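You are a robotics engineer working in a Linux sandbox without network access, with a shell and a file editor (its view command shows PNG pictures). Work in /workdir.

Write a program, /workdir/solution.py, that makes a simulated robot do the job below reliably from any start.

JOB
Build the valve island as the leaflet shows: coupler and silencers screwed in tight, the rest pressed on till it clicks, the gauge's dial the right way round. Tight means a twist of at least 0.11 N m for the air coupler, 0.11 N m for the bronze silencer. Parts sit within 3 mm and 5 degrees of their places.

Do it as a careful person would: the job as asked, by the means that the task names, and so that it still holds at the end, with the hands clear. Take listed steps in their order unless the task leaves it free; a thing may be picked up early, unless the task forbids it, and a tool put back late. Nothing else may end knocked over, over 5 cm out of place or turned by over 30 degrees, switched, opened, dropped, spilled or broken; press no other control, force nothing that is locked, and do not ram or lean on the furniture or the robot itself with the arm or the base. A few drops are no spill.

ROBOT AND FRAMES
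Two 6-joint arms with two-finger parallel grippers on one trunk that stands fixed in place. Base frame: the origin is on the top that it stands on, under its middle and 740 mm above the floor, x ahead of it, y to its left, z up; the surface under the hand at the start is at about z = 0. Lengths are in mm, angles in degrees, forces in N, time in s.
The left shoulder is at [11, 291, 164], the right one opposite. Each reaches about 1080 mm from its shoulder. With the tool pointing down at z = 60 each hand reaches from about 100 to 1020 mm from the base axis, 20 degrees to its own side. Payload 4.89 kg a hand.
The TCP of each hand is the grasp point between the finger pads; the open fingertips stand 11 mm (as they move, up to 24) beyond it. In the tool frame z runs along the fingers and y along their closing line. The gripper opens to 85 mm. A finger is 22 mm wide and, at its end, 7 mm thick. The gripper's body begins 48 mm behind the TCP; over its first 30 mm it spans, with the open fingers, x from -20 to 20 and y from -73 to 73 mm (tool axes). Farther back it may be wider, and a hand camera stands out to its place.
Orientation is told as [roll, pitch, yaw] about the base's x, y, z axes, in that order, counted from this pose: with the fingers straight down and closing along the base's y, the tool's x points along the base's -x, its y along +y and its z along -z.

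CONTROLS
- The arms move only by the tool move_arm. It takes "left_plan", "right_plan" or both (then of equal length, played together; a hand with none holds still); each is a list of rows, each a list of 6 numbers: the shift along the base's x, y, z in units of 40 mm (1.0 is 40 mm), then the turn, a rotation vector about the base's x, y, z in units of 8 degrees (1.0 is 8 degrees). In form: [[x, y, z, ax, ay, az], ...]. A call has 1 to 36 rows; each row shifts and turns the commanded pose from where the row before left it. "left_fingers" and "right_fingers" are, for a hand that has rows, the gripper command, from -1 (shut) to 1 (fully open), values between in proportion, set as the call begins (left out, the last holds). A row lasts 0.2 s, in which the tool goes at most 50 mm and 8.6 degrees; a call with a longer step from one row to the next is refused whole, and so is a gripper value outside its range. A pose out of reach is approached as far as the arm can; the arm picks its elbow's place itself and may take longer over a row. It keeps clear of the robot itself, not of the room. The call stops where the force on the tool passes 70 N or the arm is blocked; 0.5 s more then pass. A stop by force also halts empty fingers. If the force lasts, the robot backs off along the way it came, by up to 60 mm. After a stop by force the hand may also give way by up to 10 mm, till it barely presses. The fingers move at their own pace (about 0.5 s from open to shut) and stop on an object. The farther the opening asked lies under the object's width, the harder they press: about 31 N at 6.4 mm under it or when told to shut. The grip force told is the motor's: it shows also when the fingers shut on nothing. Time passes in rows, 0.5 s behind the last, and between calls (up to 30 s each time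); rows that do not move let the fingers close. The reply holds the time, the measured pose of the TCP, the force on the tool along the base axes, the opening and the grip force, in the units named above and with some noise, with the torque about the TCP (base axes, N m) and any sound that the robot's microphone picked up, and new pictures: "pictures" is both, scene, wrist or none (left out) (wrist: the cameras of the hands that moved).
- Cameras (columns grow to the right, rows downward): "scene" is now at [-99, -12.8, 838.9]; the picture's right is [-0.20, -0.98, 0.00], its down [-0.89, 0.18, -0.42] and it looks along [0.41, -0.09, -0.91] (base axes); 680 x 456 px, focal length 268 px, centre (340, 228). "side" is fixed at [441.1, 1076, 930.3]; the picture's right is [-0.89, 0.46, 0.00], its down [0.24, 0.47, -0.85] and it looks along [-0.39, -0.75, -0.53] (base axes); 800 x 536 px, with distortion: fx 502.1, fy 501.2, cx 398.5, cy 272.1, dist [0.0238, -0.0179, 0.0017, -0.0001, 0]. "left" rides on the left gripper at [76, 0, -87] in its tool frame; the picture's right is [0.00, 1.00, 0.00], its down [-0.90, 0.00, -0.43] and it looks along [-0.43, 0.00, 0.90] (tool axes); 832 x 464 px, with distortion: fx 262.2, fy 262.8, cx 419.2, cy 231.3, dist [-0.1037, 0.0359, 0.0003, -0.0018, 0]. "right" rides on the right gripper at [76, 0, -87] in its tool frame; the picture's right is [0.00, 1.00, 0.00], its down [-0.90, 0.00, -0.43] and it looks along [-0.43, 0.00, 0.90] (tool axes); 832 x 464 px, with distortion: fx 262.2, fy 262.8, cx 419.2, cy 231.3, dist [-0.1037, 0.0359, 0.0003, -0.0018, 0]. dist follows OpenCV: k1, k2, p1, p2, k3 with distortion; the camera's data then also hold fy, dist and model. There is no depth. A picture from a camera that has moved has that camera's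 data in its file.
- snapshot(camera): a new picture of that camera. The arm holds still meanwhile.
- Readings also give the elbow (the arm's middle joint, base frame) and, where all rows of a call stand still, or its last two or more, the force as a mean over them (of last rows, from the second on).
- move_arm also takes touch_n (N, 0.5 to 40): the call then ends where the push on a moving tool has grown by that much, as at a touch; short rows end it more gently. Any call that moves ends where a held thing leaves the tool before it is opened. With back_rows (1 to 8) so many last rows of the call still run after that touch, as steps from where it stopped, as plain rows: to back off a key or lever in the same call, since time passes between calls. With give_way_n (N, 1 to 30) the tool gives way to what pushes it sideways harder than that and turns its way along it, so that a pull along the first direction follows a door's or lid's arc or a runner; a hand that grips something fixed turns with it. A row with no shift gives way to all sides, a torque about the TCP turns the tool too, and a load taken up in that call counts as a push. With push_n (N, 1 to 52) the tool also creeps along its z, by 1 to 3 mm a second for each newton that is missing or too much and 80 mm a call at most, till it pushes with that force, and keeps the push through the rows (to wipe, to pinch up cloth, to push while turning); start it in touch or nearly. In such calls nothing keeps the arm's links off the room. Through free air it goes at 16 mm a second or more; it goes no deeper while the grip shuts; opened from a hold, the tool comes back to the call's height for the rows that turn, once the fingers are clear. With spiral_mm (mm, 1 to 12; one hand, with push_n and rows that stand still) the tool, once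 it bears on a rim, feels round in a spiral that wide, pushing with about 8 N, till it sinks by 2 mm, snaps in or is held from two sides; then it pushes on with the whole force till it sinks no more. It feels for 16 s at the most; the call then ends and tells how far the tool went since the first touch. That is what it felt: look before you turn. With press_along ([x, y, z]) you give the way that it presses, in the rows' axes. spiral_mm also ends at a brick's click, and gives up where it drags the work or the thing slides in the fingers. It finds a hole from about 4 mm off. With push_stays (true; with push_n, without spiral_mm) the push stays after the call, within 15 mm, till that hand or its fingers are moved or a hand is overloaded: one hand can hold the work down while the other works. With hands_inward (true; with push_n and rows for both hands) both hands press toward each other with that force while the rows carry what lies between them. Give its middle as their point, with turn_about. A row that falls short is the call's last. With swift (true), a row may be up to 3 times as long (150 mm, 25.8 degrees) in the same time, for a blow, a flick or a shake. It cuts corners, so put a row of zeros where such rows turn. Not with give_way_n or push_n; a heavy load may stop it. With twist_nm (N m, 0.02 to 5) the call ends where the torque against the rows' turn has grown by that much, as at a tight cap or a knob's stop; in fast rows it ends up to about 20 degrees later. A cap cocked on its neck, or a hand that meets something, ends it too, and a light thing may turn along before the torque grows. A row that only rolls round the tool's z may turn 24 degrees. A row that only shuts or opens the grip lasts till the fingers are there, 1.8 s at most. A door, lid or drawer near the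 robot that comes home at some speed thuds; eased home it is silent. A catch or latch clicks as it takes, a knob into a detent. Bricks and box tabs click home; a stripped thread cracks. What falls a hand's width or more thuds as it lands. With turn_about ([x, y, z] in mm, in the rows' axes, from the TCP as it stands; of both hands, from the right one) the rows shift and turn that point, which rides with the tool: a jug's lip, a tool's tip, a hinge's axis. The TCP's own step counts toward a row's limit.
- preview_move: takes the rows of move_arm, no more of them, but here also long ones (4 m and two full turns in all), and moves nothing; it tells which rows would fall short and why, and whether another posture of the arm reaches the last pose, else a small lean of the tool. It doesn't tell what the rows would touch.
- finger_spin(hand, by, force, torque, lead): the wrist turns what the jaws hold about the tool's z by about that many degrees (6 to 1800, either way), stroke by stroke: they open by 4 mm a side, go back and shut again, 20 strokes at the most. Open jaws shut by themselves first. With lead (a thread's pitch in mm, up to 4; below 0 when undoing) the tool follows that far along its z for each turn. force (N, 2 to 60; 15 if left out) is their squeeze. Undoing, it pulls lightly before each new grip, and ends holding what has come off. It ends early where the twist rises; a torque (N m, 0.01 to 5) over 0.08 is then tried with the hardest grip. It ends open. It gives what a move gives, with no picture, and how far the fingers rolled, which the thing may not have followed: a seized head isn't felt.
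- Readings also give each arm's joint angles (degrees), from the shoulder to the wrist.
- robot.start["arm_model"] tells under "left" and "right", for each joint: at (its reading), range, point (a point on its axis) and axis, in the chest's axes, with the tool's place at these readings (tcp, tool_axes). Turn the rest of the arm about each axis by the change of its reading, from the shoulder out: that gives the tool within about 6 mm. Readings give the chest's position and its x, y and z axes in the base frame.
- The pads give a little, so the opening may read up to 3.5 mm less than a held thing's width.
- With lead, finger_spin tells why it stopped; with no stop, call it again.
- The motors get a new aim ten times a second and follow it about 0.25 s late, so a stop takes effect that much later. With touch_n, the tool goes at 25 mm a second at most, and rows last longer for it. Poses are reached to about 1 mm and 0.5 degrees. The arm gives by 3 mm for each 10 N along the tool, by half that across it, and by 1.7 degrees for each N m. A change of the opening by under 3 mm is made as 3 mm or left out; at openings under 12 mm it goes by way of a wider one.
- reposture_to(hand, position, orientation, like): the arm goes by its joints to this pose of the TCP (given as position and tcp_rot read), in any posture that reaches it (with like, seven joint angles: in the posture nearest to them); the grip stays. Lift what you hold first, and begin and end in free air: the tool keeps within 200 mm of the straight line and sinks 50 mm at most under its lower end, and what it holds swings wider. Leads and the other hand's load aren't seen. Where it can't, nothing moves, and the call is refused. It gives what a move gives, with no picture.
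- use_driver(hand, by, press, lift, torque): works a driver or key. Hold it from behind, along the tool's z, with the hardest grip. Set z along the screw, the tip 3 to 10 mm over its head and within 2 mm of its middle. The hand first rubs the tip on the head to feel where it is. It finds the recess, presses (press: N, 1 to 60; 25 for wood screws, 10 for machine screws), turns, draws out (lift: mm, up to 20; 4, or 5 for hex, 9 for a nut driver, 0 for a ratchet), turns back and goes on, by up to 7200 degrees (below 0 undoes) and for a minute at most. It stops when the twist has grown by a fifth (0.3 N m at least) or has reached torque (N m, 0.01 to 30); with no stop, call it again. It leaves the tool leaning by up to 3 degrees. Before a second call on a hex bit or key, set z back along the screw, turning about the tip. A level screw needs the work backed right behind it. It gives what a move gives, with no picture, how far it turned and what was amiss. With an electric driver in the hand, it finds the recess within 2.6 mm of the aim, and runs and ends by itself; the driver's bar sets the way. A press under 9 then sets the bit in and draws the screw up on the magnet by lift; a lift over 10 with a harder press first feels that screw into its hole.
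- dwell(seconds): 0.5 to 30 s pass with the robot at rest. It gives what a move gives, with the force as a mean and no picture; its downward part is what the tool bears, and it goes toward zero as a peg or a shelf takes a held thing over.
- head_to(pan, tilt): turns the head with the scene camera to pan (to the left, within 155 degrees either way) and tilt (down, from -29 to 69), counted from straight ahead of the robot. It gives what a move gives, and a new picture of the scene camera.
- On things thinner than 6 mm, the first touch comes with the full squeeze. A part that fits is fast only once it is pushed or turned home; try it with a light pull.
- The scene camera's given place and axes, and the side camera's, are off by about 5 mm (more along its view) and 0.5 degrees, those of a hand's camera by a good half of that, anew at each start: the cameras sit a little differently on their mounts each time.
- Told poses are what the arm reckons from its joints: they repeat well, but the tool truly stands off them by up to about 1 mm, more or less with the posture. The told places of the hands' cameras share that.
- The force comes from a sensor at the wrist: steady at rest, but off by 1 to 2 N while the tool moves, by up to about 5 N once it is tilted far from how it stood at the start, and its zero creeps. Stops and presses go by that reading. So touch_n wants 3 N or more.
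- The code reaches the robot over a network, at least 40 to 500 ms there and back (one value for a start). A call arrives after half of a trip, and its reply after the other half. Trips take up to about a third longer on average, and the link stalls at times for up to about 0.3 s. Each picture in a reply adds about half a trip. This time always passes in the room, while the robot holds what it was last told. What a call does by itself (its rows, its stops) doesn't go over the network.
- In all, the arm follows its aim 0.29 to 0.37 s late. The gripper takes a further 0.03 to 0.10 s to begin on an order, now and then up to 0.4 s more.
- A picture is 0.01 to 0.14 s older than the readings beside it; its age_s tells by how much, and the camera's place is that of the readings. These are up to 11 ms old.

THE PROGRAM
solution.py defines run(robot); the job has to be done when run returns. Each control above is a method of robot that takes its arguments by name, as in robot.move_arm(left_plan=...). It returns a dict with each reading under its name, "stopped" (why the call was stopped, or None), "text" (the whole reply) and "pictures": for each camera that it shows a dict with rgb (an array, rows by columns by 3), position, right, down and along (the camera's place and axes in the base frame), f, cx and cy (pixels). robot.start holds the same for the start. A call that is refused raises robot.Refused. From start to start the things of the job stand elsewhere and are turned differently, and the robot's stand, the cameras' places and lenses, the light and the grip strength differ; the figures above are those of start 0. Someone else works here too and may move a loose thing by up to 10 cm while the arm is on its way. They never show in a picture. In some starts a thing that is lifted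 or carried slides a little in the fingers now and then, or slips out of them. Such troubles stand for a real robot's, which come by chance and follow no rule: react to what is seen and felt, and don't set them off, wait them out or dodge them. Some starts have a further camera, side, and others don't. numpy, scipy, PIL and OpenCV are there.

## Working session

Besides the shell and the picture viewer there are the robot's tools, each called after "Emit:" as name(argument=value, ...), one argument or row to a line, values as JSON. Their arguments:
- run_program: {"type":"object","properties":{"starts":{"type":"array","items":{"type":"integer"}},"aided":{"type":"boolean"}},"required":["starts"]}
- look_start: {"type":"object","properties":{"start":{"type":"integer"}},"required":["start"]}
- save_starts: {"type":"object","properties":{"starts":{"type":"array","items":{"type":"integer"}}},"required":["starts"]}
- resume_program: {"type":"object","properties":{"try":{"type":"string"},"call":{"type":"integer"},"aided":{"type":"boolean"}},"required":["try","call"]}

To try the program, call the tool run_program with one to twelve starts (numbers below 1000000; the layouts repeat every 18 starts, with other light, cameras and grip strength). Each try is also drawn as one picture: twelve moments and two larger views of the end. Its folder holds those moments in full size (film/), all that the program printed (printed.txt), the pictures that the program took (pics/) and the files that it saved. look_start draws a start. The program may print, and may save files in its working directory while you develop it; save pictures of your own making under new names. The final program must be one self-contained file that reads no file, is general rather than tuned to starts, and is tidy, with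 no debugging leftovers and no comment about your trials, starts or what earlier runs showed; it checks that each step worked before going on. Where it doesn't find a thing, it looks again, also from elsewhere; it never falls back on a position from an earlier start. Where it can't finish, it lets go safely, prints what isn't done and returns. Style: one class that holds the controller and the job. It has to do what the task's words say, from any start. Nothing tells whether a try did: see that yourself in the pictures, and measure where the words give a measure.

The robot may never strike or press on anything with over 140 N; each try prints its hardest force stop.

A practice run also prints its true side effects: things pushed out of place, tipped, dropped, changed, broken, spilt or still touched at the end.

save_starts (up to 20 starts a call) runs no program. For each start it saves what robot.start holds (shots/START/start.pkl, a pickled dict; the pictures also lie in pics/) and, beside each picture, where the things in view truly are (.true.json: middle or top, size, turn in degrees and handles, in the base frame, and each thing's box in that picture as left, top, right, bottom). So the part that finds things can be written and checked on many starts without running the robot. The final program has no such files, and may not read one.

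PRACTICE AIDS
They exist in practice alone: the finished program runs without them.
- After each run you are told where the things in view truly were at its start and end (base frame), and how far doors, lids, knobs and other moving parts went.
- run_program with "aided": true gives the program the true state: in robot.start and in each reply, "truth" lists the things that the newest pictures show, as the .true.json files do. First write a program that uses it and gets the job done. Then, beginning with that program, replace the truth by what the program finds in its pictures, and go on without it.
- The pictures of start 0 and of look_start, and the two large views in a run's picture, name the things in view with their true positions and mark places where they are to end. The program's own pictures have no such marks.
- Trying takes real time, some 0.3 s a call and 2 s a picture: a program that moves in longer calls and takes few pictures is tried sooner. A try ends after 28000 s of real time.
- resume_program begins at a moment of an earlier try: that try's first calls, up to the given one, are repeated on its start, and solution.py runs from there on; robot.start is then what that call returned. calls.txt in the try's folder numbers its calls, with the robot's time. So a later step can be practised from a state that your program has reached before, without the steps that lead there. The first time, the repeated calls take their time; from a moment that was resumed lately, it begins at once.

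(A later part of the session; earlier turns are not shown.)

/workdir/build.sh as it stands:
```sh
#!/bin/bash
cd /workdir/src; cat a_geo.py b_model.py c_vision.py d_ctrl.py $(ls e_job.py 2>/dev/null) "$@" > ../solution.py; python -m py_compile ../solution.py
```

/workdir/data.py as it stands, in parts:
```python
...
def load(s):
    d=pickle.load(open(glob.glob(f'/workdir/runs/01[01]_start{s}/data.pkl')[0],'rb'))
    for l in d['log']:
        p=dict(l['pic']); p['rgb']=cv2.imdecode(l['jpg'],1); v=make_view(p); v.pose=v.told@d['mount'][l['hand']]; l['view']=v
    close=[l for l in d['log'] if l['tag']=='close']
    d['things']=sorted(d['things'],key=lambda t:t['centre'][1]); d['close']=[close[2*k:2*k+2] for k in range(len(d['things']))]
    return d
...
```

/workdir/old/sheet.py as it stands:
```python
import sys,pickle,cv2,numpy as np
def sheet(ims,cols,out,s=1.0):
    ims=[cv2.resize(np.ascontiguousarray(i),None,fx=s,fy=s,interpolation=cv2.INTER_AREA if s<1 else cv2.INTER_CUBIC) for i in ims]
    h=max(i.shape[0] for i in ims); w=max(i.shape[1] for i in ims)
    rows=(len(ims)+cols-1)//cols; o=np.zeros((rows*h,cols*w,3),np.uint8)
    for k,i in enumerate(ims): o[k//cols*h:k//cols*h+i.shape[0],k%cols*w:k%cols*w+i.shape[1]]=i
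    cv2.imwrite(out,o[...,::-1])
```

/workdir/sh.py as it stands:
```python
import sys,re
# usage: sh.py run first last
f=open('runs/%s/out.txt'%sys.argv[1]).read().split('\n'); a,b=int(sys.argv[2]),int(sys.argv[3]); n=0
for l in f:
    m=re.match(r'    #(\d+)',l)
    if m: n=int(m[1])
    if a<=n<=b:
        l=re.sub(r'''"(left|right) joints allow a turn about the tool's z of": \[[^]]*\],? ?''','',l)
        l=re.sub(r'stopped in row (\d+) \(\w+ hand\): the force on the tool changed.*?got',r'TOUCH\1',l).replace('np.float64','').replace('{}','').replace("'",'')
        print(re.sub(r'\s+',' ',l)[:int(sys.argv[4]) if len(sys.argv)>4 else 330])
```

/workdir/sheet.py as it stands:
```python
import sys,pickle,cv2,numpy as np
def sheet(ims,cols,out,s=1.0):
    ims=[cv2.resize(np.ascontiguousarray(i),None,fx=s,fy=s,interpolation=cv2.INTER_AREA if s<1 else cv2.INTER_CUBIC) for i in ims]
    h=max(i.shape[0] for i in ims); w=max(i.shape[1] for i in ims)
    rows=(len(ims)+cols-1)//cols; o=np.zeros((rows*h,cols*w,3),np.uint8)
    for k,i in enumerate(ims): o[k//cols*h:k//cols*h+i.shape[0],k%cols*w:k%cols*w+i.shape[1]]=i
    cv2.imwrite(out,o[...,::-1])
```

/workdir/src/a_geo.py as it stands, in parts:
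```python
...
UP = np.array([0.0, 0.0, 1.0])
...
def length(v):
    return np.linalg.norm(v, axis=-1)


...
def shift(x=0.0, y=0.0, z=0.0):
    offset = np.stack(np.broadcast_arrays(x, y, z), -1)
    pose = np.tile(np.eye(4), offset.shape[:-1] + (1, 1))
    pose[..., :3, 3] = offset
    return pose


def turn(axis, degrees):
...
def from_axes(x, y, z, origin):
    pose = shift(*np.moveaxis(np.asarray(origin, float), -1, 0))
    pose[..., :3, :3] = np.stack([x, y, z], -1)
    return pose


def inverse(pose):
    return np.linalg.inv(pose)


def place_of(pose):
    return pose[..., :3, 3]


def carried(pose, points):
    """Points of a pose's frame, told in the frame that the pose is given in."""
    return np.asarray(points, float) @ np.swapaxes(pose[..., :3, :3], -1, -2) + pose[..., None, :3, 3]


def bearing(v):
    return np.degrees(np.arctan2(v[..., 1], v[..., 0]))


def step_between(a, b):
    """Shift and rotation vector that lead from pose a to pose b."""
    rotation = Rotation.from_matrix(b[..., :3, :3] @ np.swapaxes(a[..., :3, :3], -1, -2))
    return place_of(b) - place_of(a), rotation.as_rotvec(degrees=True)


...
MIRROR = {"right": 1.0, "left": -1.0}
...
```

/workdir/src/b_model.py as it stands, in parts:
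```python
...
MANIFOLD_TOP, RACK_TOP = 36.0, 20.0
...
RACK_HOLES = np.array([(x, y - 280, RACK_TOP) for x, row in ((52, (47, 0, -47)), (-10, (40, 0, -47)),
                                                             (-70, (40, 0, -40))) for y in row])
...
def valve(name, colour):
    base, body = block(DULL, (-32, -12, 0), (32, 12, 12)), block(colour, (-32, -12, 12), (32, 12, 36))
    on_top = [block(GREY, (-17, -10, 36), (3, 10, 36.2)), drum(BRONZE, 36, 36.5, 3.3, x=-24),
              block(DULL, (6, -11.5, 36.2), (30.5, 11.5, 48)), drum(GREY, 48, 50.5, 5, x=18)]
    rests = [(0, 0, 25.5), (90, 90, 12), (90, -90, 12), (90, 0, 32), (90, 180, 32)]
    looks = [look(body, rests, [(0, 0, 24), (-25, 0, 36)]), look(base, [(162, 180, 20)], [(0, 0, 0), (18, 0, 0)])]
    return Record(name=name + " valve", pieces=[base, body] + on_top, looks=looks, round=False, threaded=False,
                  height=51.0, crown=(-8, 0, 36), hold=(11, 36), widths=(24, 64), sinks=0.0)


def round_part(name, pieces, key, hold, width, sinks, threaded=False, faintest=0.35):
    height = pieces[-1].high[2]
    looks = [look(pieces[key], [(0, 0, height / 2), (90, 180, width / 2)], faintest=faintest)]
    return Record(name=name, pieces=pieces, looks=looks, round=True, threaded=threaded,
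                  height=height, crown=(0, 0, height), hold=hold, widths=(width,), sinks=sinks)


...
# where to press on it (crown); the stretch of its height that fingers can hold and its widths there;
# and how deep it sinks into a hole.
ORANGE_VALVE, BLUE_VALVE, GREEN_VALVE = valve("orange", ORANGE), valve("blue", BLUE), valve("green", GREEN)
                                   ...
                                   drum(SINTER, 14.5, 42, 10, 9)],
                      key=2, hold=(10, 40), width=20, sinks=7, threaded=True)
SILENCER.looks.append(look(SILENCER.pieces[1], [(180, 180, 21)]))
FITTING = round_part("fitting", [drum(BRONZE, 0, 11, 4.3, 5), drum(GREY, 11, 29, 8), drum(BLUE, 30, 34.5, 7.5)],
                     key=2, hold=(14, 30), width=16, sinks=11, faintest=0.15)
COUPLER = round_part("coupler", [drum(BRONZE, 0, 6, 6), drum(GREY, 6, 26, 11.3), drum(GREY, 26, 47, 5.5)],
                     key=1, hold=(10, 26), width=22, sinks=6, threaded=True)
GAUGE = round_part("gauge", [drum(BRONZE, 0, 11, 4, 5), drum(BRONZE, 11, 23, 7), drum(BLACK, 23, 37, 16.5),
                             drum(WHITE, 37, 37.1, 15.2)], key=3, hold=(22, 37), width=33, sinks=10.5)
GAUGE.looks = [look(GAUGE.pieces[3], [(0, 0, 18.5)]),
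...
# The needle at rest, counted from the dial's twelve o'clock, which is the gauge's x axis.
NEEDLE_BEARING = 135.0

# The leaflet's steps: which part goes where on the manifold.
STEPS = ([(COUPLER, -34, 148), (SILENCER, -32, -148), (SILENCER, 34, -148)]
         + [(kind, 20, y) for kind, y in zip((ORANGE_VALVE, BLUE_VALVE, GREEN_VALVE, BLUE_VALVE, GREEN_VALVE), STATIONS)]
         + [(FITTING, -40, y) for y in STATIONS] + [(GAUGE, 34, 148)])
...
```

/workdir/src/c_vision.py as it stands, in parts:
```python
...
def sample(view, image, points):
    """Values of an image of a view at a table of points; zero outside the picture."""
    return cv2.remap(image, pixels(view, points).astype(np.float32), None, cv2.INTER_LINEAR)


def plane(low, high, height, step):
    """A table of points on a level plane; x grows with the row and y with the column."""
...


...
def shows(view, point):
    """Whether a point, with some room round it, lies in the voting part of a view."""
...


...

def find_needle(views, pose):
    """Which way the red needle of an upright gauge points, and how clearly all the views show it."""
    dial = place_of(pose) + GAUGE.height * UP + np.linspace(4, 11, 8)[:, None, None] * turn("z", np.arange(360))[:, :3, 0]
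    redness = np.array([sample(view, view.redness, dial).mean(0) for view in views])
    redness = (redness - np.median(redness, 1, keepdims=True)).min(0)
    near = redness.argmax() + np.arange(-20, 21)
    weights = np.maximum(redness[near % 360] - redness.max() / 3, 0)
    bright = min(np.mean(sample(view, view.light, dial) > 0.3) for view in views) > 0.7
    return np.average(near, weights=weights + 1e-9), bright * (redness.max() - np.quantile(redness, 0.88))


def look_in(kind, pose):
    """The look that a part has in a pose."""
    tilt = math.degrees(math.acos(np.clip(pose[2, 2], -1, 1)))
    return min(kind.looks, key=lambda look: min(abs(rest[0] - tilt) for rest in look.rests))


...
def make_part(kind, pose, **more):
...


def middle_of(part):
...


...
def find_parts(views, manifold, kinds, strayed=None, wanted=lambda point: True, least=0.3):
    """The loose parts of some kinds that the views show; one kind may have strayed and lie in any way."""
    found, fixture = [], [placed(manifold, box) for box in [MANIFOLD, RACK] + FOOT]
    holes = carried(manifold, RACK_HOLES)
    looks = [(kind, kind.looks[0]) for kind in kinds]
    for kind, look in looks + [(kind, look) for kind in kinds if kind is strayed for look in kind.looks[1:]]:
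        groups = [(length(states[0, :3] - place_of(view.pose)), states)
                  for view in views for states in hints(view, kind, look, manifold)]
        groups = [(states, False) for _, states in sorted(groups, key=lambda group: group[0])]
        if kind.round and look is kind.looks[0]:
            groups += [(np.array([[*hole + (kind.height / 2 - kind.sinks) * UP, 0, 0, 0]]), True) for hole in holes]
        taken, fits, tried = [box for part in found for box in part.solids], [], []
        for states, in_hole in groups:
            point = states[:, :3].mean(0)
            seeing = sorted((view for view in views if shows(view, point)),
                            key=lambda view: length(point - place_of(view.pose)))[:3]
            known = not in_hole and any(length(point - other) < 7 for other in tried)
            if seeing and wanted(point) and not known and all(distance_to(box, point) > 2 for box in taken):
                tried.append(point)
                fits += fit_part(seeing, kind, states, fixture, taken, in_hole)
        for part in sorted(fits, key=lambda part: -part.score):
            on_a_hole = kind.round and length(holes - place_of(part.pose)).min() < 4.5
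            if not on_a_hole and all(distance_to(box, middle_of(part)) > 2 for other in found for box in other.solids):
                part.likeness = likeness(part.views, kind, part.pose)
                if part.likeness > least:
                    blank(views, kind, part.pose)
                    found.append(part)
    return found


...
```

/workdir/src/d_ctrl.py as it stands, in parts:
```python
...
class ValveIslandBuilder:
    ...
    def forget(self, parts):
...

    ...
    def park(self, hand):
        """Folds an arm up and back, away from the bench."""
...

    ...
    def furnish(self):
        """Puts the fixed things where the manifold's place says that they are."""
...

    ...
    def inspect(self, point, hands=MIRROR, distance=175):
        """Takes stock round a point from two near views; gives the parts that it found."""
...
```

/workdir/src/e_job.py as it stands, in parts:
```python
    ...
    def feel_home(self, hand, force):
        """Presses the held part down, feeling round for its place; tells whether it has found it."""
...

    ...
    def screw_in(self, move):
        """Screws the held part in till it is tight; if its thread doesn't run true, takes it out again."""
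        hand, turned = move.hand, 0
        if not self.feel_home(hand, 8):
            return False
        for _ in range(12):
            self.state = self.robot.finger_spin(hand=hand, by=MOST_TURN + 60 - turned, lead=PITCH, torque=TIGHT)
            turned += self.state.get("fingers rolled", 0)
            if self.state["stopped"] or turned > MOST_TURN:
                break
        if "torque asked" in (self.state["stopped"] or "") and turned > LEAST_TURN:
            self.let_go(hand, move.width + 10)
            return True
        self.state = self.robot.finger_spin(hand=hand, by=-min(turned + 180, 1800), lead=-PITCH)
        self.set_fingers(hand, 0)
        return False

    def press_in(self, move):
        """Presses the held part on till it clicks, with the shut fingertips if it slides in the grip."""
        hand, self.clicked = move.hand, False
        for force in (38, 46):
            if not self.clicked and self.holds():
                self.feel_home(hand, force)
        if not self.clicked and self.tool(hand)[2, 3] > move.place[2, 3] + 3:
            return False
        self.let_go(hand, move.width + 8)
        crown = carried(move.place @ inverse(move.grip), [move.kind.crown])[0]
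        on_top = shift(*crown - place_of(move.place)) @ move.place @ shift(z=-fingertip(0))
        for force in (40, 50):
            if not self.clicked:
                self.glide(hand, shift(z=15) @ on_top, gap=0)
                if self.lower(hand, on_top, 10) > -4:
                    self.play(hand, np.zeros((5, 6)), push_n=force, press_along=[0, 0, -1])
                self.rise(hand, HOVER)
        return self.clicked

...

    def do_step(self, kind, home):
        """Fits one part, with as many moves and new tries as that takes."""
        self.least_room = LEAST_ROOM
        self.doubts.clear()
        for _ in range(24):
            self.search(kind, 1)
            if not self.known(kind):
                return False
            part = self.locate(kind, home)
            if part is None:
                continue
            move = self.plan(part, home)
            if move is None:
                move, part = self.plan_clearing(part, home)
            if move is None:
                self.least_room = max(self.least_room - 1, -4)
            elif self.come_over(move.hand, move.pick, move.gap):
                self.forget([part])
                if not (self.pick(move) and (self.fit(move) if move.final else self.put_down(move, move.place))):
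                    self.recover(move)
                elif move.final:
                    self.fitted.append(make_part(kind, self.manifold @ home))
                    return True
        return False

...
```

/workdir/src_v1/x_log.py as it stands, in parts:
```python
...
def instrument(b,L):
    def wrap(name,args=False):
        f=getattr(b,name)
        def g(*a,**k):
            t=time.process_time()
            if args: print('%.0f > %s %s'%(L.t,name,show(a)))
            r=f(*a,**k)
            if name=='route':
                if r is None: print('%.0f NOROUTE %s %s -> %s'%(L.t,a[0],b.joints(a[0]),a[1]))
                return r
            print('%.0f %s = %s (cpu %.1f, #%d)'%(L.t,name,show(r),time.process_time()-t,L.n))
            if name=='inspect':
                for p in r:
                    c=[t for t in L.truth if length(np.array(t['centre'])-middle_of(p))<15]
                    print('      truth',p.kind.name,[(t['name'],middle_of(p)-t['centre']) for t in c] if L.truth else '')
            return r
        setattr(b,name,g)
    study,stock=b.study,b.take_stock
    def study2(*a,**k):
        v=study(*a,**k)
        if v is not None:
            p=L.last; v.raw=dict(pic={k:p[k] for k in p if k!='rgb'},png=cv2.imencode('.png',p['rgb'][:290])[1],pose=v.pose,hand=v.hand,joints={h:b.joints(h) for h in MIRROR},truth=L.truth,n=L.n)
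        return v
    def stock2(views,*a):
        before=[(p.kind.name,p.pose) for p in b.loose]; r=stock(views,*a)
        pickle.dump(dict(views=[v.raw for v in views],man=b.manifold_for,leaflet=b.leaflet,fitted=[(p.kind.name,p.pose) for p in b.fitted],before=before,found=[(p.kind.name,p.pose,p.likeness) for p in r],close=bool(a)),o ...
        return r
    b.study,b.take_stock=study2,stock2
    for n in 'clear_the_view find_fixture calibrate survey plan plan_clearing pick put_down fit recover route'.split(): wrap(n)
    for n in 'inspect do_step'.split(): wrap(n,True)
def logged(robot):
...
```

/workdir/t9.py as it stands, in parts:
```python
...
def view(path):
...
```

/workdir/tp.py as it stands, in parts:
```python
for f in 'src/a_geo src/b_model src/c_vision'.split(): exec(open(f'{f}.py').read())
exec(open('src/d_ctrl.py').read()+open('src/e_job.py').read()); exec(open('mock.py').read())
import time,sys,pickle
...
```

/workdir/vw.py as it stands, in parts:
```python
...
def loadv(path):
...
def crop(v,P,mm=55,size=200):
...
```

```bash
cd /workdir; cat > t18.py <<'EOF'
from vw import *
import sys
for f in sorted(glob.glob('runs/01[1-7]_start*/views_*.pkl')):
    d=pickle.load(open(f,'rb'))
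    if not d['close']: continue
    for n,P,L in d['found']:
        if n=='gauge' and P[2,2]>.99:
            T=[t for v in d['views'] for t in v['truth'] if 'gauge' in t['name'] and length(np.array(t['centre'])[:2]-P[:2,3])<8]
            if T: print(f[5:],P[:3,3],round(bearing(P[:3,0]),1),T[0]['yaw'],round((bearing(P[:3,0])-T[0]['yaw']-90+180)%360-180,1),len(d['views']))
EOF
python t18.py | tail -50; ls runs/017_start5 | head -20; grep -i -n "gauge" runs/017_start5/*.txt | grep -v out.txt | head
```

```text
015_start3/views_0077.pkl [446.9 -54.8  -0. ] 18.6 -73.0 1.6 2
015_start3/views_0081.pkl [446.6 -55.2   0. ] 16.1 -73.0 -0.9 2
015_start4/views_0067.pkl [ 463.3 -440.4    0. ] -5.3 -95.0 -0.3 2
015_start5/views_0063.pkl [ 267.6 -431.1    0. ] 1.8 -87.0 -1.2 2
015_start6/views_0068.pkl [ 250.7 -367.3    9.2] -1.5 -90.0 -1.5 2
015_start8/views_0069.pkl [ 300.6 -416.5    9.3] 0.6 -90.0 0.6 2
015_start8/views_0082.pkl [ 412.  -127.1   -0. ] -10.3 -100.0 -0.3 2
015_start8/views_0086.pkl [ 412.  -127.3   -0. ] -11.0 -100.0 -1.0 2
016_start1/views_0129.pkl [ 201.6 -425.5   -0. ] 65.9 -23.0 -1.1 2
016_start1/views_0142.pkl [ 201.7 -425.2   -0.1] 65.6 -23.0 -1.4 2
016_start1/views_0155.pkl [ 202.  -425.6   -0.1] 65.8 -23.0 -1.2 2
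016_start11/views_0076.pkl [ 250.7 -766.     9.2] -0.3 -90.0 -0.3 2
016_start11/views_0107.pkl [ 250.5 -766.7    9.2] 2.5 -90.0 2.5 2
016_start11/views_0136.pkl [ 250.5 -767.5    9.2] -0.3 -90.0 -0.3 2
016_start11/views_0180.pkl [ 250.1 -766.6    9.2] -0.6 -90.0 -0.6 2
016_start11/views_0225.pkl [ 249.7 -766.8    9.2] -0.5 -90.0 -0.5 2
016_start11/views_0229.pkl [ 249.6 -767.3    9.2] -1.3 -90.0 -1.3 2
016_start11/views_0259.pkl [ 249.4 -767.8    9.2] -5.6 -90.0 -5.6 2
016_start11/views_0263.pkl [ 250.  -767.     9.2] 0.5 -90.0 0.5 2
016_start11/views_0316.pkl [ 250.1 -766.1    9.2] 0.9 -90.0 0.9 2
016_start11/views_0338.pkl [ 250.1 -766.4    9.2] 0.2 -90.0 0.2 2
016_start11/views_0342.pkl [ 250.  -767.1    9.2] 0.7 -90.0 0.7 2
016_start11/views_0407.pkl [ 249.5 -766.6    9.2] -1.4 -90.0 -1.4 2
016_start11/views_0411.pkl [ 249.6 -767.4    9.2] -1.5 -90.0 -1.5 2
016_start11/views_0451.pkl [ 249.7 -766.2    9.2] -0.1 -90.0 -0.1 2
016_start11/views_0455.pkl [ 250.1 -767.8    9.2] -0.6 -90.0 -0.6 2
016_start11/views_0500.pkl [ 249.6 -767.5    9.2] -3.2 -90.0 -3.2 2
016_start11/views_0541.pkl [ 249.5 -766.4    9.2] -0.7 -90.0 -0.7 2
016_start11/views_0590.pkl [ 249.3 -768.6    9.2] -3.8 -90.0 -3.8 2
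016_start6/views_0179.pkl [ 250.7 -367.     9.2] 0.5 -90.0 0.5 2
016_start6/views_0202.pkl [ 250.5 -367.3    9.2] -1.4 -90.0 -1.4 2
016_start6/views_0292.pkl [ 250.9 -367.2    9.2] 1.5 -90.0 1.5 2
016_start6/views_0358.pkl [ 250.8 -367.5    9.2] 1.1 -90.0 1.1 2
016_start6/views_0402.pkl [ 250.8 -367.3    9.2] -0.3 -90.0 -0.3 2
016_start6/views_0469.pkl [ 250.4 -367.8    9.2] -1.3 -90.0 -1.3 2
016_start6/views_0513.pkl [ 250.6 -367.4    9.2] -1.3 -90.0 -1.3 2
016_start6/views_0579.pkl [ 250.4 -367.4    9.2] -2.1 -90.0 -2.1 2
016_start6/views_0601.pkl [ 250.8 -367.     9.2] 1.6 -90.0 1.6 2
016_start6/views_0623.pkl [ 250.8 -366.8    9.2] 1.8 -90.0 1.8 2
017_start1/views_0519.pkl [ 201.4 -424.9   -0.1] 67.6 -23.0 0.6 2
017_start11/views_0076.pkl [ 250.  -766.9    9.4] -1.7 -90.0 -1.7 2
017_start11/views_0106.pkl [ 249.9 -766.6    9.4] 3.3 -90.0 3.3 2
017_start11/views_0135.pkl [ 251.  -767.1    9.4] 4.3 -90.0 4.3 2
017_start11/views_0429.pkl [ 250.  -766.7    9.4] 0.9 -90.0 0.9 2
017_start11/views_0478.pkl [ 249.9 -766.9    9.4] 0.4 -90.0 0.4 2
017_start5/views_0119.pkl [ 267.7 -431.6   -0. ] 2.5 -87.0 -0.5 2
017_start5/views_0595.pkl [ 267.9 -431.6   -0.1] 0.9 -87.0 -2.1 2
017_start6/views_0147.pkl [ 251.5 -368.2    8.9] -1.3 -90.0 -1.3 2
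017_start6/views_0151.pkl [ 251.1 -367.7    8.9] -0.0 -90.0 -0.0 2
017_start6/views_0481.pkl [ 250.8 -367.4    8.9] -1.3 -90.0 -1.3 2
calls.txt
film
film.png
out.txt
printed.txt
solution.py
views_0058.pkl
views_0062.pkl
views_0075.pkl
views_0088.pkl
views_0103.pkl
views_0119.pkl
views_0133.pkl
views_0146.pkl
views_0161.pkl
views_0174.pkl
views_0188.pkl
views_0201.pkl
views_0214.pkl
views_0228.pkl
```

```bash
cd /workdir; cat > t19.py <<'EOF'
from vw import *
import sys
D=[]
for f in sorted(glob.glob('runs/01[1-7]_start*/views_*.pkl')):
    d=pickle.load(open(f,'rb'))
    if not d['close']: continue
    for n,P,L in d['found']:
        if n=='gauge' and P[2,2]>.99:
            T=[t for v in d['views'] for t in v['truth'] if 'gauge' in t['name'] and length(np.array(t['centre'])[:2]-P[:2,3])<8]
            if T:
                e=loadv(f); vs=[v for v in e['vs'] if shows(v,P[:3,3]+18*UP)]
                D.append(dict(f=f,P=P,t=T[0],vs=[dict(rgb=v.rgb,grey=v.grey,lens=v.lens,pose=v.pose,redness=v.redness,light=v.light) for v in vs]))
pickle.dump(D,open('dials.pkl','wb')); print(len(D))
ims=[]
for d in D[::3]:
    for v in d['vs']: ims.append(crop(Record(**v),d['P'][:3,3]+37*UP,22,160)[0])
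sheet(ims[:40],8,'v/dials.png')
EOF
python t19.py; ls -la dials.pkl
```

```text
62
-rw-r--r-- 1 agent agent 411712132 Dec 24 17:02 dials.pkl
```

View /workdir/v/dials.png

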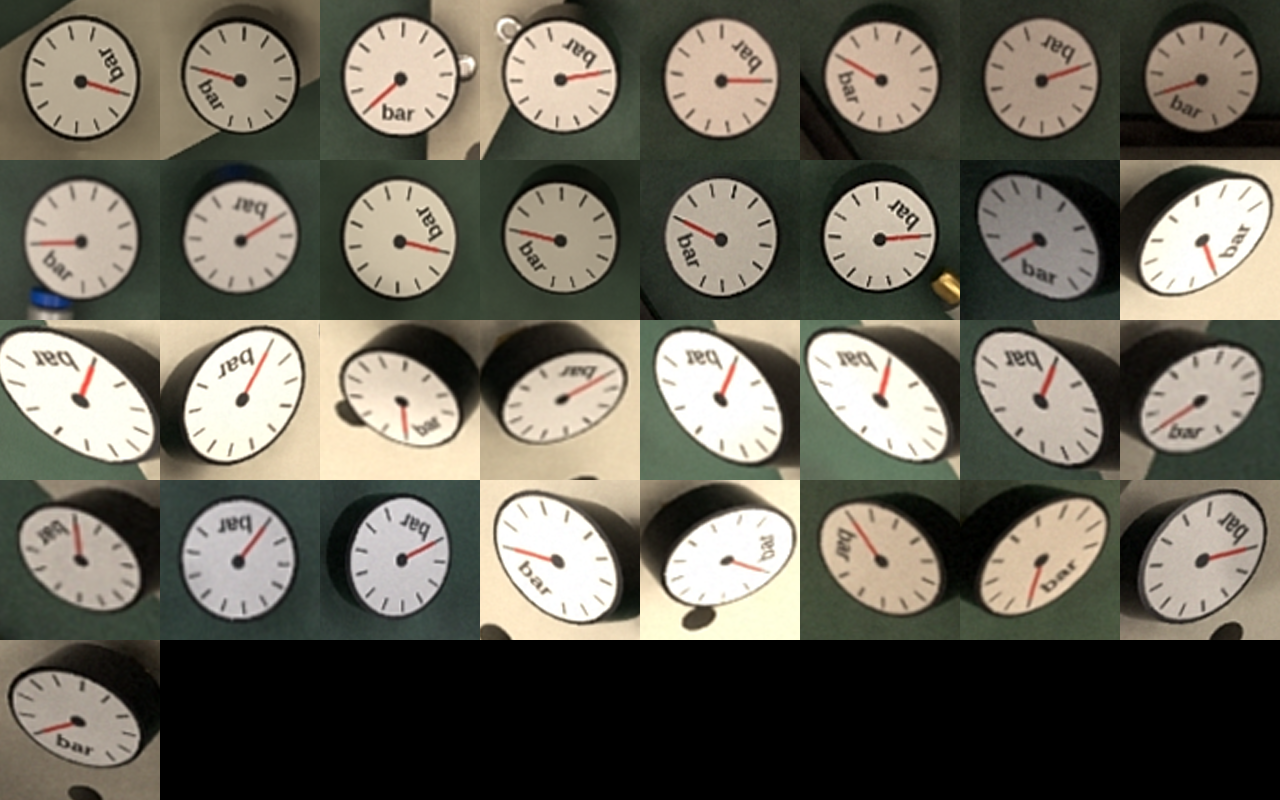

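```bash
cd /workdir; cat > t20.py <<'EOF'
from vw import *
D=pickle.load(open('dials.pkl','rb'))
def find_hub(view, middle):
    patch = plane((-4, -4), (4.1, 4.1), 0, 0.25)
    for _ in range(2):
        red = sample(view, view.rgb[..., 0], middle + patch).astype(float)
        dark = np.maximum(0.6 * red.min() + 0.4 * np.median(red) - red, 0) * (length(patch) < 4) + 1e-9
        middle = middle + np.average(patch.reshape(-1, 3), 0, dark.ravel())
    return middle
def fn(views, pose, lo=4, hi=11):
    rays = np.linspace(lo, hi, 12)[:, None, None] * turn("z", np.arange(360))[:, :3, 0]
    dials = [find_hub(view, place_of(pose) + GAUGE.height * UP) + rays for view in views]
    redness = np.array([sample(view, view.redness, dial).mean(0) for view, dial in zip(views, dials)])
    redness = (redness - np.median(redness, 1, keepdims=True)).min(0)
    near = redness.argmax() + np.arange(-20, 21)
    weights = np.maximum(redness[near % 360] - redness.max() / 3, 0)
    bright = min(np.mean(sample(view, view.light, dial) > 0.3) for view, dial in zip(views, dials)) > 0.7
    return np.average(near, weights=weights + 1e-9), bright * (redness.max() - np.quantile(redness, 0.88))
E=[]
for d in D:
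    vs=[Record(**v) for v in d['vs']]
    if not vs: continue
    w=lambda a:(a-135-d['t']['yaw']-90+180)%360-180
    off=max(length((place_of(v.pose)-d['P'][:3,3])[:2]) for v in vs)
    a=find_needle(vs,d['P']); b=fn(vs,d['P']); c=fn(vs,d['P'],5,12.5)
    E.append((off,w(a[0]),w(b[0]),w(c[0]),a[1]*4.5,b[1]*4.5,c[1]*4.5))
E=np.array(E); np.set_printoptions(precision=2)
for m in (E[:,0]<100,E[:,0]>=100): print(m.sum(),E[m].mean(0),E[m].std(0),np.abs(E[m]).max(0),E[m].min(0),sep='\n')
EOF
python t20.py
```

```text
24
[52.15 -0.51  0.24  0.09  1.54  1.62  1.36]
[4.2  0.83 0.38 0.37 0.27 0.3  0.24]
[71.29  2.06  1.17  0.91  2.1   2.27  1.87]
[48.57 -2.06 -0.51 -0.64  1.13  1.18  1.  ]
38
[159.19  -0.36   0.27   0.08   1.52   1.53   1.3 ]
[31.93  1.81  0.41  0.32  0.76  0.77  0.65]
[223.61   5.65   1.81   1.13   3.55   3.52   2.97]
[116.32  -5.65  -0.5   -0.63   0.44   0.43   0.37]
```

```bash
cd /workdir; rm dials.pkl; python - <<'EOF'
import re
def sub(f,a,b):
    s=open(f).read(); assert s.count(a)==1,(f,a,s.count(a)); open(f,'w').write(s.replace(a,b))
c='src/c_vision.py'
s=open(c).read()
i=s.index('def find_needle'); j=s.index('def look_in')
s=s[:i]+'''def find_hub(view, middle):
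    """The middle of the dark hub of an upright gauge's dial that shows near a point."""
    patch = plane((-4, -4), (4.1, 4.1), 0, 0.25)
    for _ in range(2):
        red = sample(view, view.rgb[..., 0], middle + patch).astype(float)
        darkness = np.maximum(0.6 * red.min() + 0.4 * np.median(red) - red, 0) * (length(patch) < 4)
        middle = middle + np.average(patch.reshape(-1, 3), 0, darkness.ravel() + 1e-9)
    return middle


def find_needle(views, pose):
    """Which way the red needle of an upright gauge points, and how clearly all the views show it."""
    rays = np.linspace(4.5, 11.5, 12)[:, None, None] * turn("z", np.arange(360))[:, :3, 0]
    dials = [(view, find_hub(view, place_of(pose) + GAUGE.height * UP) + rays) for view in views]
    redness = np.array([sample(view, view.redness, dial).mean(0) for view, dial in dials])
    redness = (redness - np.median(redness, 1, keepdims=True)).min(0)
    near = redness.argmax() + np.arange(-20, 21)
    weights = np.maximum(redness[near % 360] - redness.max() / 3, 0)
    bright = min(np.mean(sample(view, view.light, dial) > 0.3) for view, dial in dials) > 0.7
    return np.average(near, weights=weights + 1e-9), bright * (redness.max() - np.quantile(redness, 0.88))


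'''+s[j:]
open(c,'w').write(s)
sub(c,'''    holes = carried(manifold, RACK_HOLES)
''','')
sub(c,'''        if kind.round and look is kind.looks[0]:
''','''        holes = carried(manifold, kind.holes)
        if look is kind.looks[0]:
''')
sub(c,"on_a_hole = kind.round and length(holes - place_of(part.pose)).min() < 4.5","on_a_hole = (length(holes - place_of(part.pose)) < 4.5).any()")
b='src/b_model.py'
sub(b,"widths=(24, 64), sinks=0.0)","widths=(24, 64), sinks=0.0,\n                  holes=np.empty((0, 3)), push=30)")
sub(b,"def round_part(name, pieces, key, hold, width, sinks, threaded=False, faintest=0.35):","def round_part(name, pieces, key, hold, width, sinks, push, threaded=False, faintest=0.35):")
sub(b,"widths=(width,), sinks=sinks)","widths=(width,), sinks=sinks,\n                  holes=RACK_HOLES, push=push)")
sub(b,"sinks=7, threaded=True","sinks=7, push=8, threaded=True")
sub(b,"sinks=6, threaded=True","sinks=6, push=8, threaded=True")
sub(b,"sinks=11, faintest","sinks=11, push=38, faintest")
sub(b,"sinks=10.5)","sinks=10.5, push=30)\nGAUGE.holes = np.vstack([RACK_HOLES, (34, 148, MANIFOLD_TOP)])")
sub(b,"# and how deep it sinks into a hole.","# how deep it sinks into a hole and in which holes it may stand; and the first push to try on it.")
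sub(b,'''NEEDLE_BEARING = 135.0
''','''NEEDLE_BEARING = 135.0
# A gauge that is turned by more than this in its port is fitted anew.
DIAL_TOLERANCE = 3.0
''')
e='src/e_job.py'
sub(e,"self.feel_home(hand, 8)","self.feel_home(hand, move.kind.push)")
sub(e,"for force in (38, 46):","for force in range(move.kind.push, 47, 8):")
sub(e,"                elif move.final:\n","                elif move.final and (kind is not GAUGE or self.dial_is_right(home)):\n")
sub(e,'''    def do_step(self''','''    def dial_is_right(self, home):
        """Tells whether the gauge stands the right way round in its port; if not, it counts as loose again."""
        gauge = make_part(GAUGE, self.manifold @ home, likeness=1.0)
        self.loose.append(gauge)
        for part in self.inspect(middle_of(gauge)):
            moved, turned = step_between(gauge.pose, part.pose)
            if part.kind is GAUGE and length(moved) < 3 and length(turned) < DIAL_TOLERANCE:
                self.forget([part])
                return True
        return False

    def do_step(self''')
EOF
sed -i "s/put_down fit recover route/put_down fit recover route dial_is_right/" src/x_log.py
for n in 110 115 120; do echo $n $(cat src/[a-e]_*.py | awk -v n=$n 'length>n' | wc -l); done; cat src/x_drop.py; grep -n "" runs/017_start5/calls.txt | tail -5
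```

```text
110 71
115 32
120 14

def run(robot):
    b,L=logged(robot)
    b.clear_the_view(); b.find_fixture()
    for hand in ('left','right'): b.calibrate(hand)
    b.survey(*SEARCHES[0])
    rng=np.random.default_rng(int(abs(robot.start['left_position'][0])*10))
    names={'gauge':'gauge','silencer':'silencer','coupler':'coupler','fitting':'fitting','orange valve':'orange'}
    for kind,times in ((GAUGE,3),(FITTING,3),(ORANGE_VALVE,3),(SILENCER,2),(COUPLER,2)):
        x,y=[s[1:] for s in STEPS if s[0] is kind][0]; home=shift(x,y,36-kind.sinks)
        for k in range(times):
            if not b.known(kind): break
            part=b.locate(kind,home)
            move=part and b.plan(part,home)
            if not move or not b.come_over(move.hand,move.pick,move.gap): continue
            b.forget([part])
            if not b.pick(move): b.recover(move); continue
            if not move.final and k==0 and kind.round:
                b.put_down(move,move.place) or b.recover(move); continue
            h=move.hand; way=b.route(h,joints_for(h,shift(z=HOVER)@move.place),move.width)
            if way is None: b.recover(move); continue
            poses,_=arm_shape(h,joint_path(h,way)); rows=np.concatenate(step_between(poses[:-1],poses[1:]),-1)
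            n=int(rng.integers(0,len(rows)))
            if n: b.play(h,rows[:n])
            at=b.tool(h)@inverse(move.grip); b.held=None
            b.play(h,rows[n:n+3],gap=85); b.rise(h,40)
            old=[middle_of(p) for p in b.known(kind)]
            b.study(place_of(at)*[1,1,0],330)
            c=[t for t in L.truth if names[kind.name] in t['name'] and all(length(np.array(t['centre'])-o)>15 for o in old)]
            c=min(c,key=lambda t:length(np.array(t['centre'])-place_of(at)),default=None)
            print('DROP',kind.name,at[:3,3],'tilt %.0f'%tilt(at),'->',c and (c['centre'],c.get('size')),'#%d'%L.n)
            if c:
                r=b.inspect(np.array(c['centre'],float)); print('DROPSEEN',show([p for p in r if length(middle_of(p)-c['centre'])<25]),'#%d'%L.n)
602:602 1879.4 s move_arm
603:603 1889.0 s move_arm
604:604 1890.7 s move_arm
605:605 1892.3 s move_arm
606:606 1897.5 s move_arm
```

```bash
cd /workdir; python - <<'EOF'
from vw import *
d=pickle.load(open('runs/017_start5/views_0595.pkl','rb'))
mount={}
for f in sorted(glob.glob('runs/017_start5/views_*.pkl')):
    for r in pickle.load(open(f,'rb'))['views']:
        p=r['pic']; mount[r['hand']]=inverse(from_axes(p['right'],p['down'],p['along'],p['position']))@r['pose']
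S=dict(mount={h:m.tolist() for h,m in mount.items()},man={h:m.tolist() for h,m in d['man'].items()},leaflet=d['leaflet'].tolist())
open('src/x_dial.py','w').write('S=%r\n'%S+'''
def run(robot):
    b,L=logged(robot)
    b.mount={h:np.array(m) for h,m in S['mount'].items()}; b.manifold_for={h:np.array(m) for h,m in S['man'].items()}
    b.manifold=b.manifold_for['right']; b.leaflet=np.array(S['leaflet']); b.furnish(); b.out={'right'}
    b.fitted=[make_part(k,b.manifold@shift(x,y,36-k.sinks)) for k,x,y in STEPS[:-1]]
    home=shift(34,148,36-GAUGE.sinks)
    if not b.dial_is_right(home): b.do_step(GAUGE,home)
    for h in MIRROR: b.park(h)
    print('END',len(b.fitted))
''')
EOF
./build.sh x_log.py x_dial.py
```

```text
(no output)
```

Emit:
resume_program(
  try="017_start5",
  call=605,
  aided=true,
)

```text
start 5: the program ran to its end; ended at 1950 s after 23 calls; force stops 0; side effects: none; picture: runs/018_start5/film.png
truly, at the start (base frame, mm): air coupler middle [326.0, -175.0, 11.0], turned -87.0 degrees; bronze silencer middle [362.0, -270.0, 34.0], turned 90.0 degrees; bronze silencer middle [369.0, -356.0, 10.0], turned -79.0 degrees; orange solenoid valve middle [278.0, 258.0, 12.0], turned -175.0 degrees; blue solenoid valve middle [106.0, 208.0, 12.0], turned 165.0 degrees; green solenoid valve middle [411.0, 436.0, 12.0], turned -53.0 degrees; blue solenoid valve middle [417.0, 211.0, 12.0], turned 0.0 degrees; green solenoid valve middle [458.0, 322.0, 12.0], turned -42.0 degrees; push-in fitting middle [416.0, -261.0, 8.0], turned 76.0 degrees; push-in fitting middle [431.0, -141.0, 8.0], turned -145.0 degrees; push-in fitting middle [161.0, -14.0, 8.0], turned 30.0 degrees; push-in fitting middle [390.0, 117.0, 9.0],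 turned -3.0 degrees; push-in fitting middle [235.0, 4.0, 11.0], turned -127.0 degrees; pressure gauge middle [268.0, -431.0, 19.0], turned -87.0 degrees; leaflet middle [600.0, 11.0, 133.0], turned -87.0 degrees; burnt punch middle [280.0, 505.0, 35.0], turned 90.0 degrees
truly, at the end (base frame, mm): air coupler middle [276.0, 158.0, 53.0], turned -46.0 degrees; bronze silencer middle [278.0, -138.0, 50.0], turned 91.0 degrees; bronze silencer middle [344.0, -138.0, 50.0], turned -150.0 degrees; orange solenoid valve middle [330.0, 110.0, 62.0], turned -90.0 degrees; blue solenoid valve middle [330.0, -40.0, 62.0], turned -91.0 degrees; green solenoid valve middle [330.0, 10.0, 62.0], turned -89.0 degrees; blue solenoid valve middle [330.0, 60.0, 62.0], turned -90.0 degrees; green solenoid valve middle [330.0, -90.0, 62.0], turned -90.0 degrees; push-in fitting middle [270.0, -90.0, 42.0], turned 5.0 degrees; push-in fitting middle [270.0, -40.0, 42.0], turned -169.0 degrees; push-in fitting middle [270.0, 110.0, 42.0], turned 11.0 degrees; push-in fitting middle [270.0, 60.0, 42.0], turned -33.0 degrees; push-in fitting middle [270.0, 10.0, 42.0], turned -146.0 degrees; pressure gauge middle [344.0, 158.0, 44.0], turned -91.0 degrees
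```

```bash
cd /workdir; python sh.py 018_start5 0 100 230; rm -rf runs/*/pics
```

```text
0 > inspect [344.2 157.4 44. ]
 #1 1894 move r n3 d[47.6 24. -7.6] {right_fingers: 1.0} -> p[394.9 186.5 117.3] r[ 0. -0.1 30.3] F[-0.5 0. -0.6] g85.3 
 #3 1900 move r n19 d[-94.9 -15.8 7.1] {right_fingers: 1.0} -> p[299.9 170.6 124.4] r[ 8.5 -8.7 179. ] F[0.5 1.1 0.1] g85.3 
1900 inspect = <gauge [344.3 157.2 44. ] t0 y9 L1.00> (cpu 0.7, #4)
 truth gauge [(pressure gauge, array([ 0.3, -0.8, -0. ]))]
1900 dial_is_right = False (cpu 0.7, #4)
1900 > do_step gauge [ 34. 148. 25.5]
1900 plan = [gauge right w33 gap48 cost3 pick[344.3 157.2 70.9] lean0 place[344.2 157.4 70.9] lean0 grip[ 0. 0. 45.5] FINAL] (cpu 0.8, #4)
1900 > inspect [344.3 157.2 44. ] right
 #5 1903 move r n3 d[-13.7 -13.6 -7.9] {right_fingers: 1.0} -> p[286. 157.3 116.4] r[ 0. 0.1 -179.9] F[0.1 0.1 0.7] g85.3 
 #7 1909 move r n19 d[89.9 29.1 9.4] {right_fingers: 1.0} -> p[376.3 186.5 125.4] r[ -5.9 -10.4 30.5] F[ 0.3 -0.7 -0.9] g85.3 
1909 inspect = <gauge [344.2 157.3 44. ] t0 y9 L1.00> (cpu 0.6, #8)
 truth gauge [(pressure gauge, array([ 0.2, -0.7, -0. ]))]
1909 plan = [gauge right w33 gap48 cost3 pick[344.2 157.3 70.9] lean0 place[344.2 157.4 70.9] lean0 grip[ 0. 0. 45.5] FINAL] (cpu 0.7, #8)
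 #9 1913 move r n7 d[-31.8 -29. 0.6] {right_fingers: 0.13} -> p[344.1 156.9 126.7] r[-0.2 0.1 83.9] F[ 0.6 -0.5 -1.1] g48.2 
 #10 1916 move r n3 d[ 0.1 0.4 -55.8] {touch_n: 6} -> p[344.5 157.1 71. ] r[-0.1 -0.3 83.9] F[ 0.3 -0.2 0.3] g48.2 
 #11 1918 move r n2 d[0. 0. 0.] {right_fingers: -1.0} -> p[344. 157. 71.3] r[-0.1 -0.3 83.9] F[-0.6 -0.8 3.3] g32.8 
 #12 1919 move r n3 d[ 0. 0. 55.] -> p[343.9 157.5 125.8] r[-0.1 -0.3 83.8] F[ 1. -0.1 -1.3] g32.8 {heard: pop}
1919 pick = True (cpu 0.0, #12)
 #13 1921 move r n2 d[ 0.9 -0. 0.1] -> p[345.4 157.1 125.3] r[-0.1 0. 75. ] F[ 0.6 -0.3 -0.2] g32.8 
 #14 1923 move r n2 d[ -1.2 0.3 -37.4] {touch_n: 4} -> p[343.4 157.4 88.4] r[ 0.4 0.1 75. ] F[ 0. 0.5 -0.2] g32.8 
 #15 1926 move r n10 d[ 0.8 -0. -22.5] {touch_n: 3.5} -> p[344. 157.3 72.3] r[-0.1 0. 75. ] F[0.9 0.1 0.7] g32.8 row 10 (right hand): TOUCH 
 #16 1933 move r n3 d[0. 0. 0.] {push_n: 30, spiral_mm: 4} -> p[343.7 156.3 70.7] r[ 0.1 -1.8 75.4] F[0. 2.2 1.4] g32.4 row 3 (right hand): SANK {the right tool went since the first touch: [-0.5, -1.1, -1.4], heard: snap}
 #17 1934 move r n2 d[0. 0. 0.] {right_fingers: -0.04} -> p[343.7 156.3 70.7] r[ 0.1 -1.9 75.4] F[-0.1 -0.5 1. ] g41.0 
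 #18 1936 move r n3 d[ 0. 0. 55.] -> p[343.3 156. 125.9] r[ 0.1 -1.9 75.4] F[ 0.7 -0.5 0.4] g41.0 
1936 fit = True (cpu 0.0, #18)
1936 > inspect [344.2 157.4 44. ]
 #19 1938 move r n2 d[29.6 51.6 -9.8] {right_fingers: 1.0} -> p[373.3 207.8 116.1] r[-0.1 0.2 59.8] F[ 0.7 -1.3 0.3] g85.3 
 #21 1944 move r n19 d[-29.2 -89.5 10.7] {right_fingers: 1.0} -> p[344.1 118.1 126.7] r[ 0.3 -12.1 -89.9] F[0.2 0.9 1.2] g85.3 
1944 inspect = <gauge [344.4 157. 44. ] t0 y-0 L1.00> (cpu 0.6, #22)
 truth gauge [(pressure gauge, array([ 0.4, -1. , -0. ]))]
1944 dial_is_right = True (cpu 0.6, #22)
1944 do_step = True (cpu 2.7, #22)
 #23 1950 move r n22 d[-406.4 -399.9 547.4] -> p[ -62.2 -282.2 674.3] r[-0.1 -0.1 85.3] F[ 0.8 -0.9 0.3] g85.3 
END 14
```

```bash
cd /workdir; ls shots | tr '\n' ' '; ls shots/3 shots/3/pics; python - <<'EOF'
import json,glob,cv2,numpy as np
from sheet import sheet
ims=[]
for s in range(18):
    best=None
    for f in glob.glob(f'shots/{s}/pics/*.true.json'):
        T=json.load(open(f)); T=T if isinstance(T,list) else T.get('things',T)
        for t in T:
            if t['name']=='leaflet' and 'scene' in f:
                b=t.get('box') or t.get('box_px') or t.get('picture_box'); im=cv2.imread(f.replace('.true.json','.png'))[...,::-1]
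                l,tp,r,bt=[int(max(0,x)) for x in b]; best=cv2.resize(im[tp:bt,l:r],(300,180),interpolation=cv2.INTER_CUBIC)
    if best is not None: ims.append(best)
print(len(ims)); sheet(ims,5,'v/leaf.png')
EOF
```

```text
0 1 10 11 12 13 14 15 16 17 2 3 4 5 6 7 8 9 shots/3:
pics
start.pkl

shots/3/pics:
000_left.json
000_left.png
000_left.true.json
000_right.json
000_right.png
000_right.true.json
000_scene.json
000_scene.png
000_scene.true.json
000_side.json
000_side.png
000_side.true.json
18
```

View /workdir/v/leaf.png

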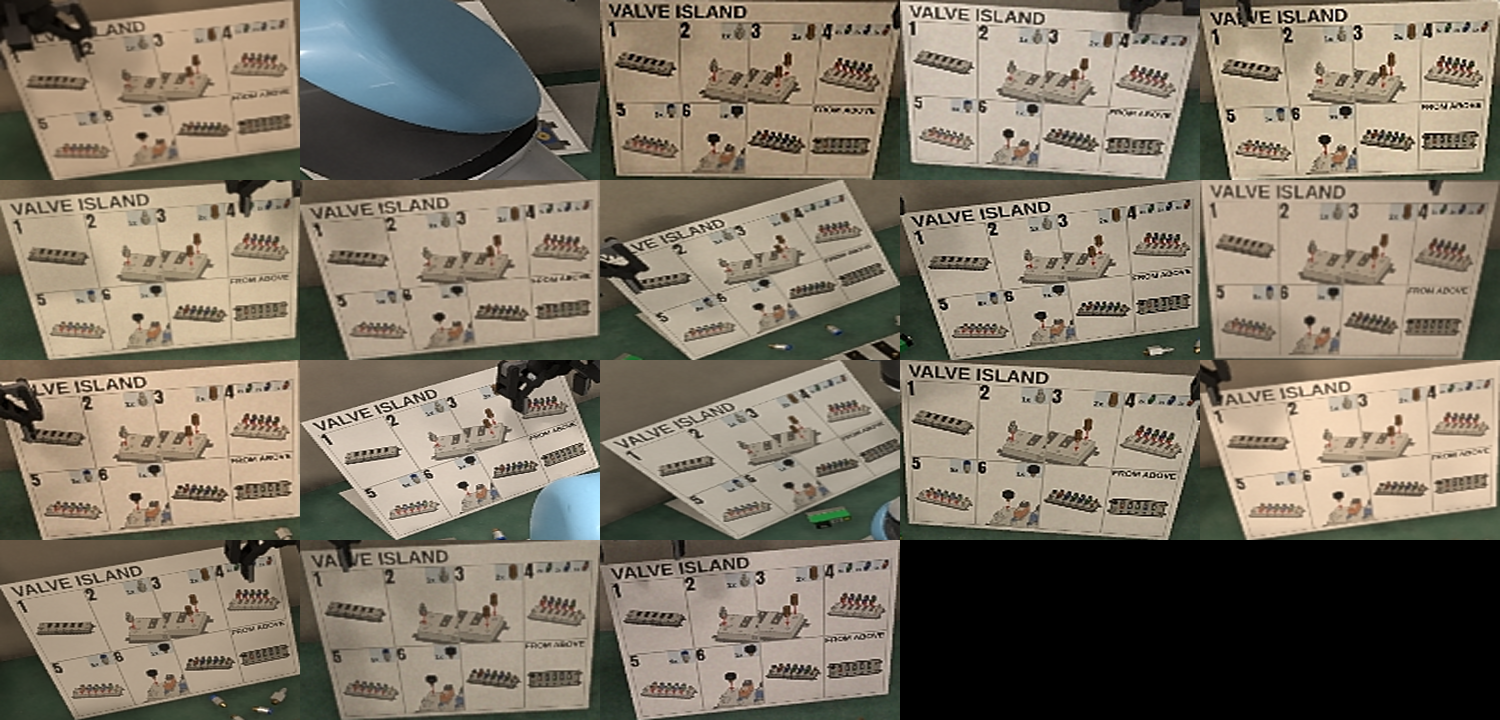

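```bash
cd /workdir; rm -rf src_v2; cp -r src src_v2; for f in src/[a-e]_*.py; do awk -v f=$f 'length>110{print substr(f,5,1)":"NR":"length}' $f; done | tr '\n' ' '; python -m pyflakes --version; python -m pycodestyle --version; python -m black --version
```

```text
a:132:111 a:188:111 a:190:114 b:10:111 b:21:113 b:65:114 b:66:111 b:87:112 b:92:111 b:95:123 b:104:121 b:108:114 b:125:114 b:127:116 b:142:111 c:11:119 c:45:114 c:93:111 c:95:117 c:154:113 c:181:115 c:182:121 c:201:111 c:226:123 c:292:111 c:312:117 c:335:116 c:347:119 c:369:113 d:86:115 d:99:115 d:118:118 d:123:130 d:125:117 d:129:121 d:183:117 d:194:117 d:216:114 d:227:118 d:232:125 d:236:113 d:248:119 d:266:117 d:269:113 d:291:114 d:292:121 d:312:123 d:314:114 d:317:137 d:322:119 e:5:123 e:18:129 e:24:114 e:30:111 e:35:120 e:46:116 e:47:137 e:66:121 e:72:111 e:93:113 e:106:111 e:122:114 e:160:116 e:191:112 e:227:119 e:238:111 e:240:114 e:244:114 e:254:113 e:264:111 e:292:113 
python3.13: No module named pyflakes
python3.13: No module named pycodestyle
python3.13: No module named black
```

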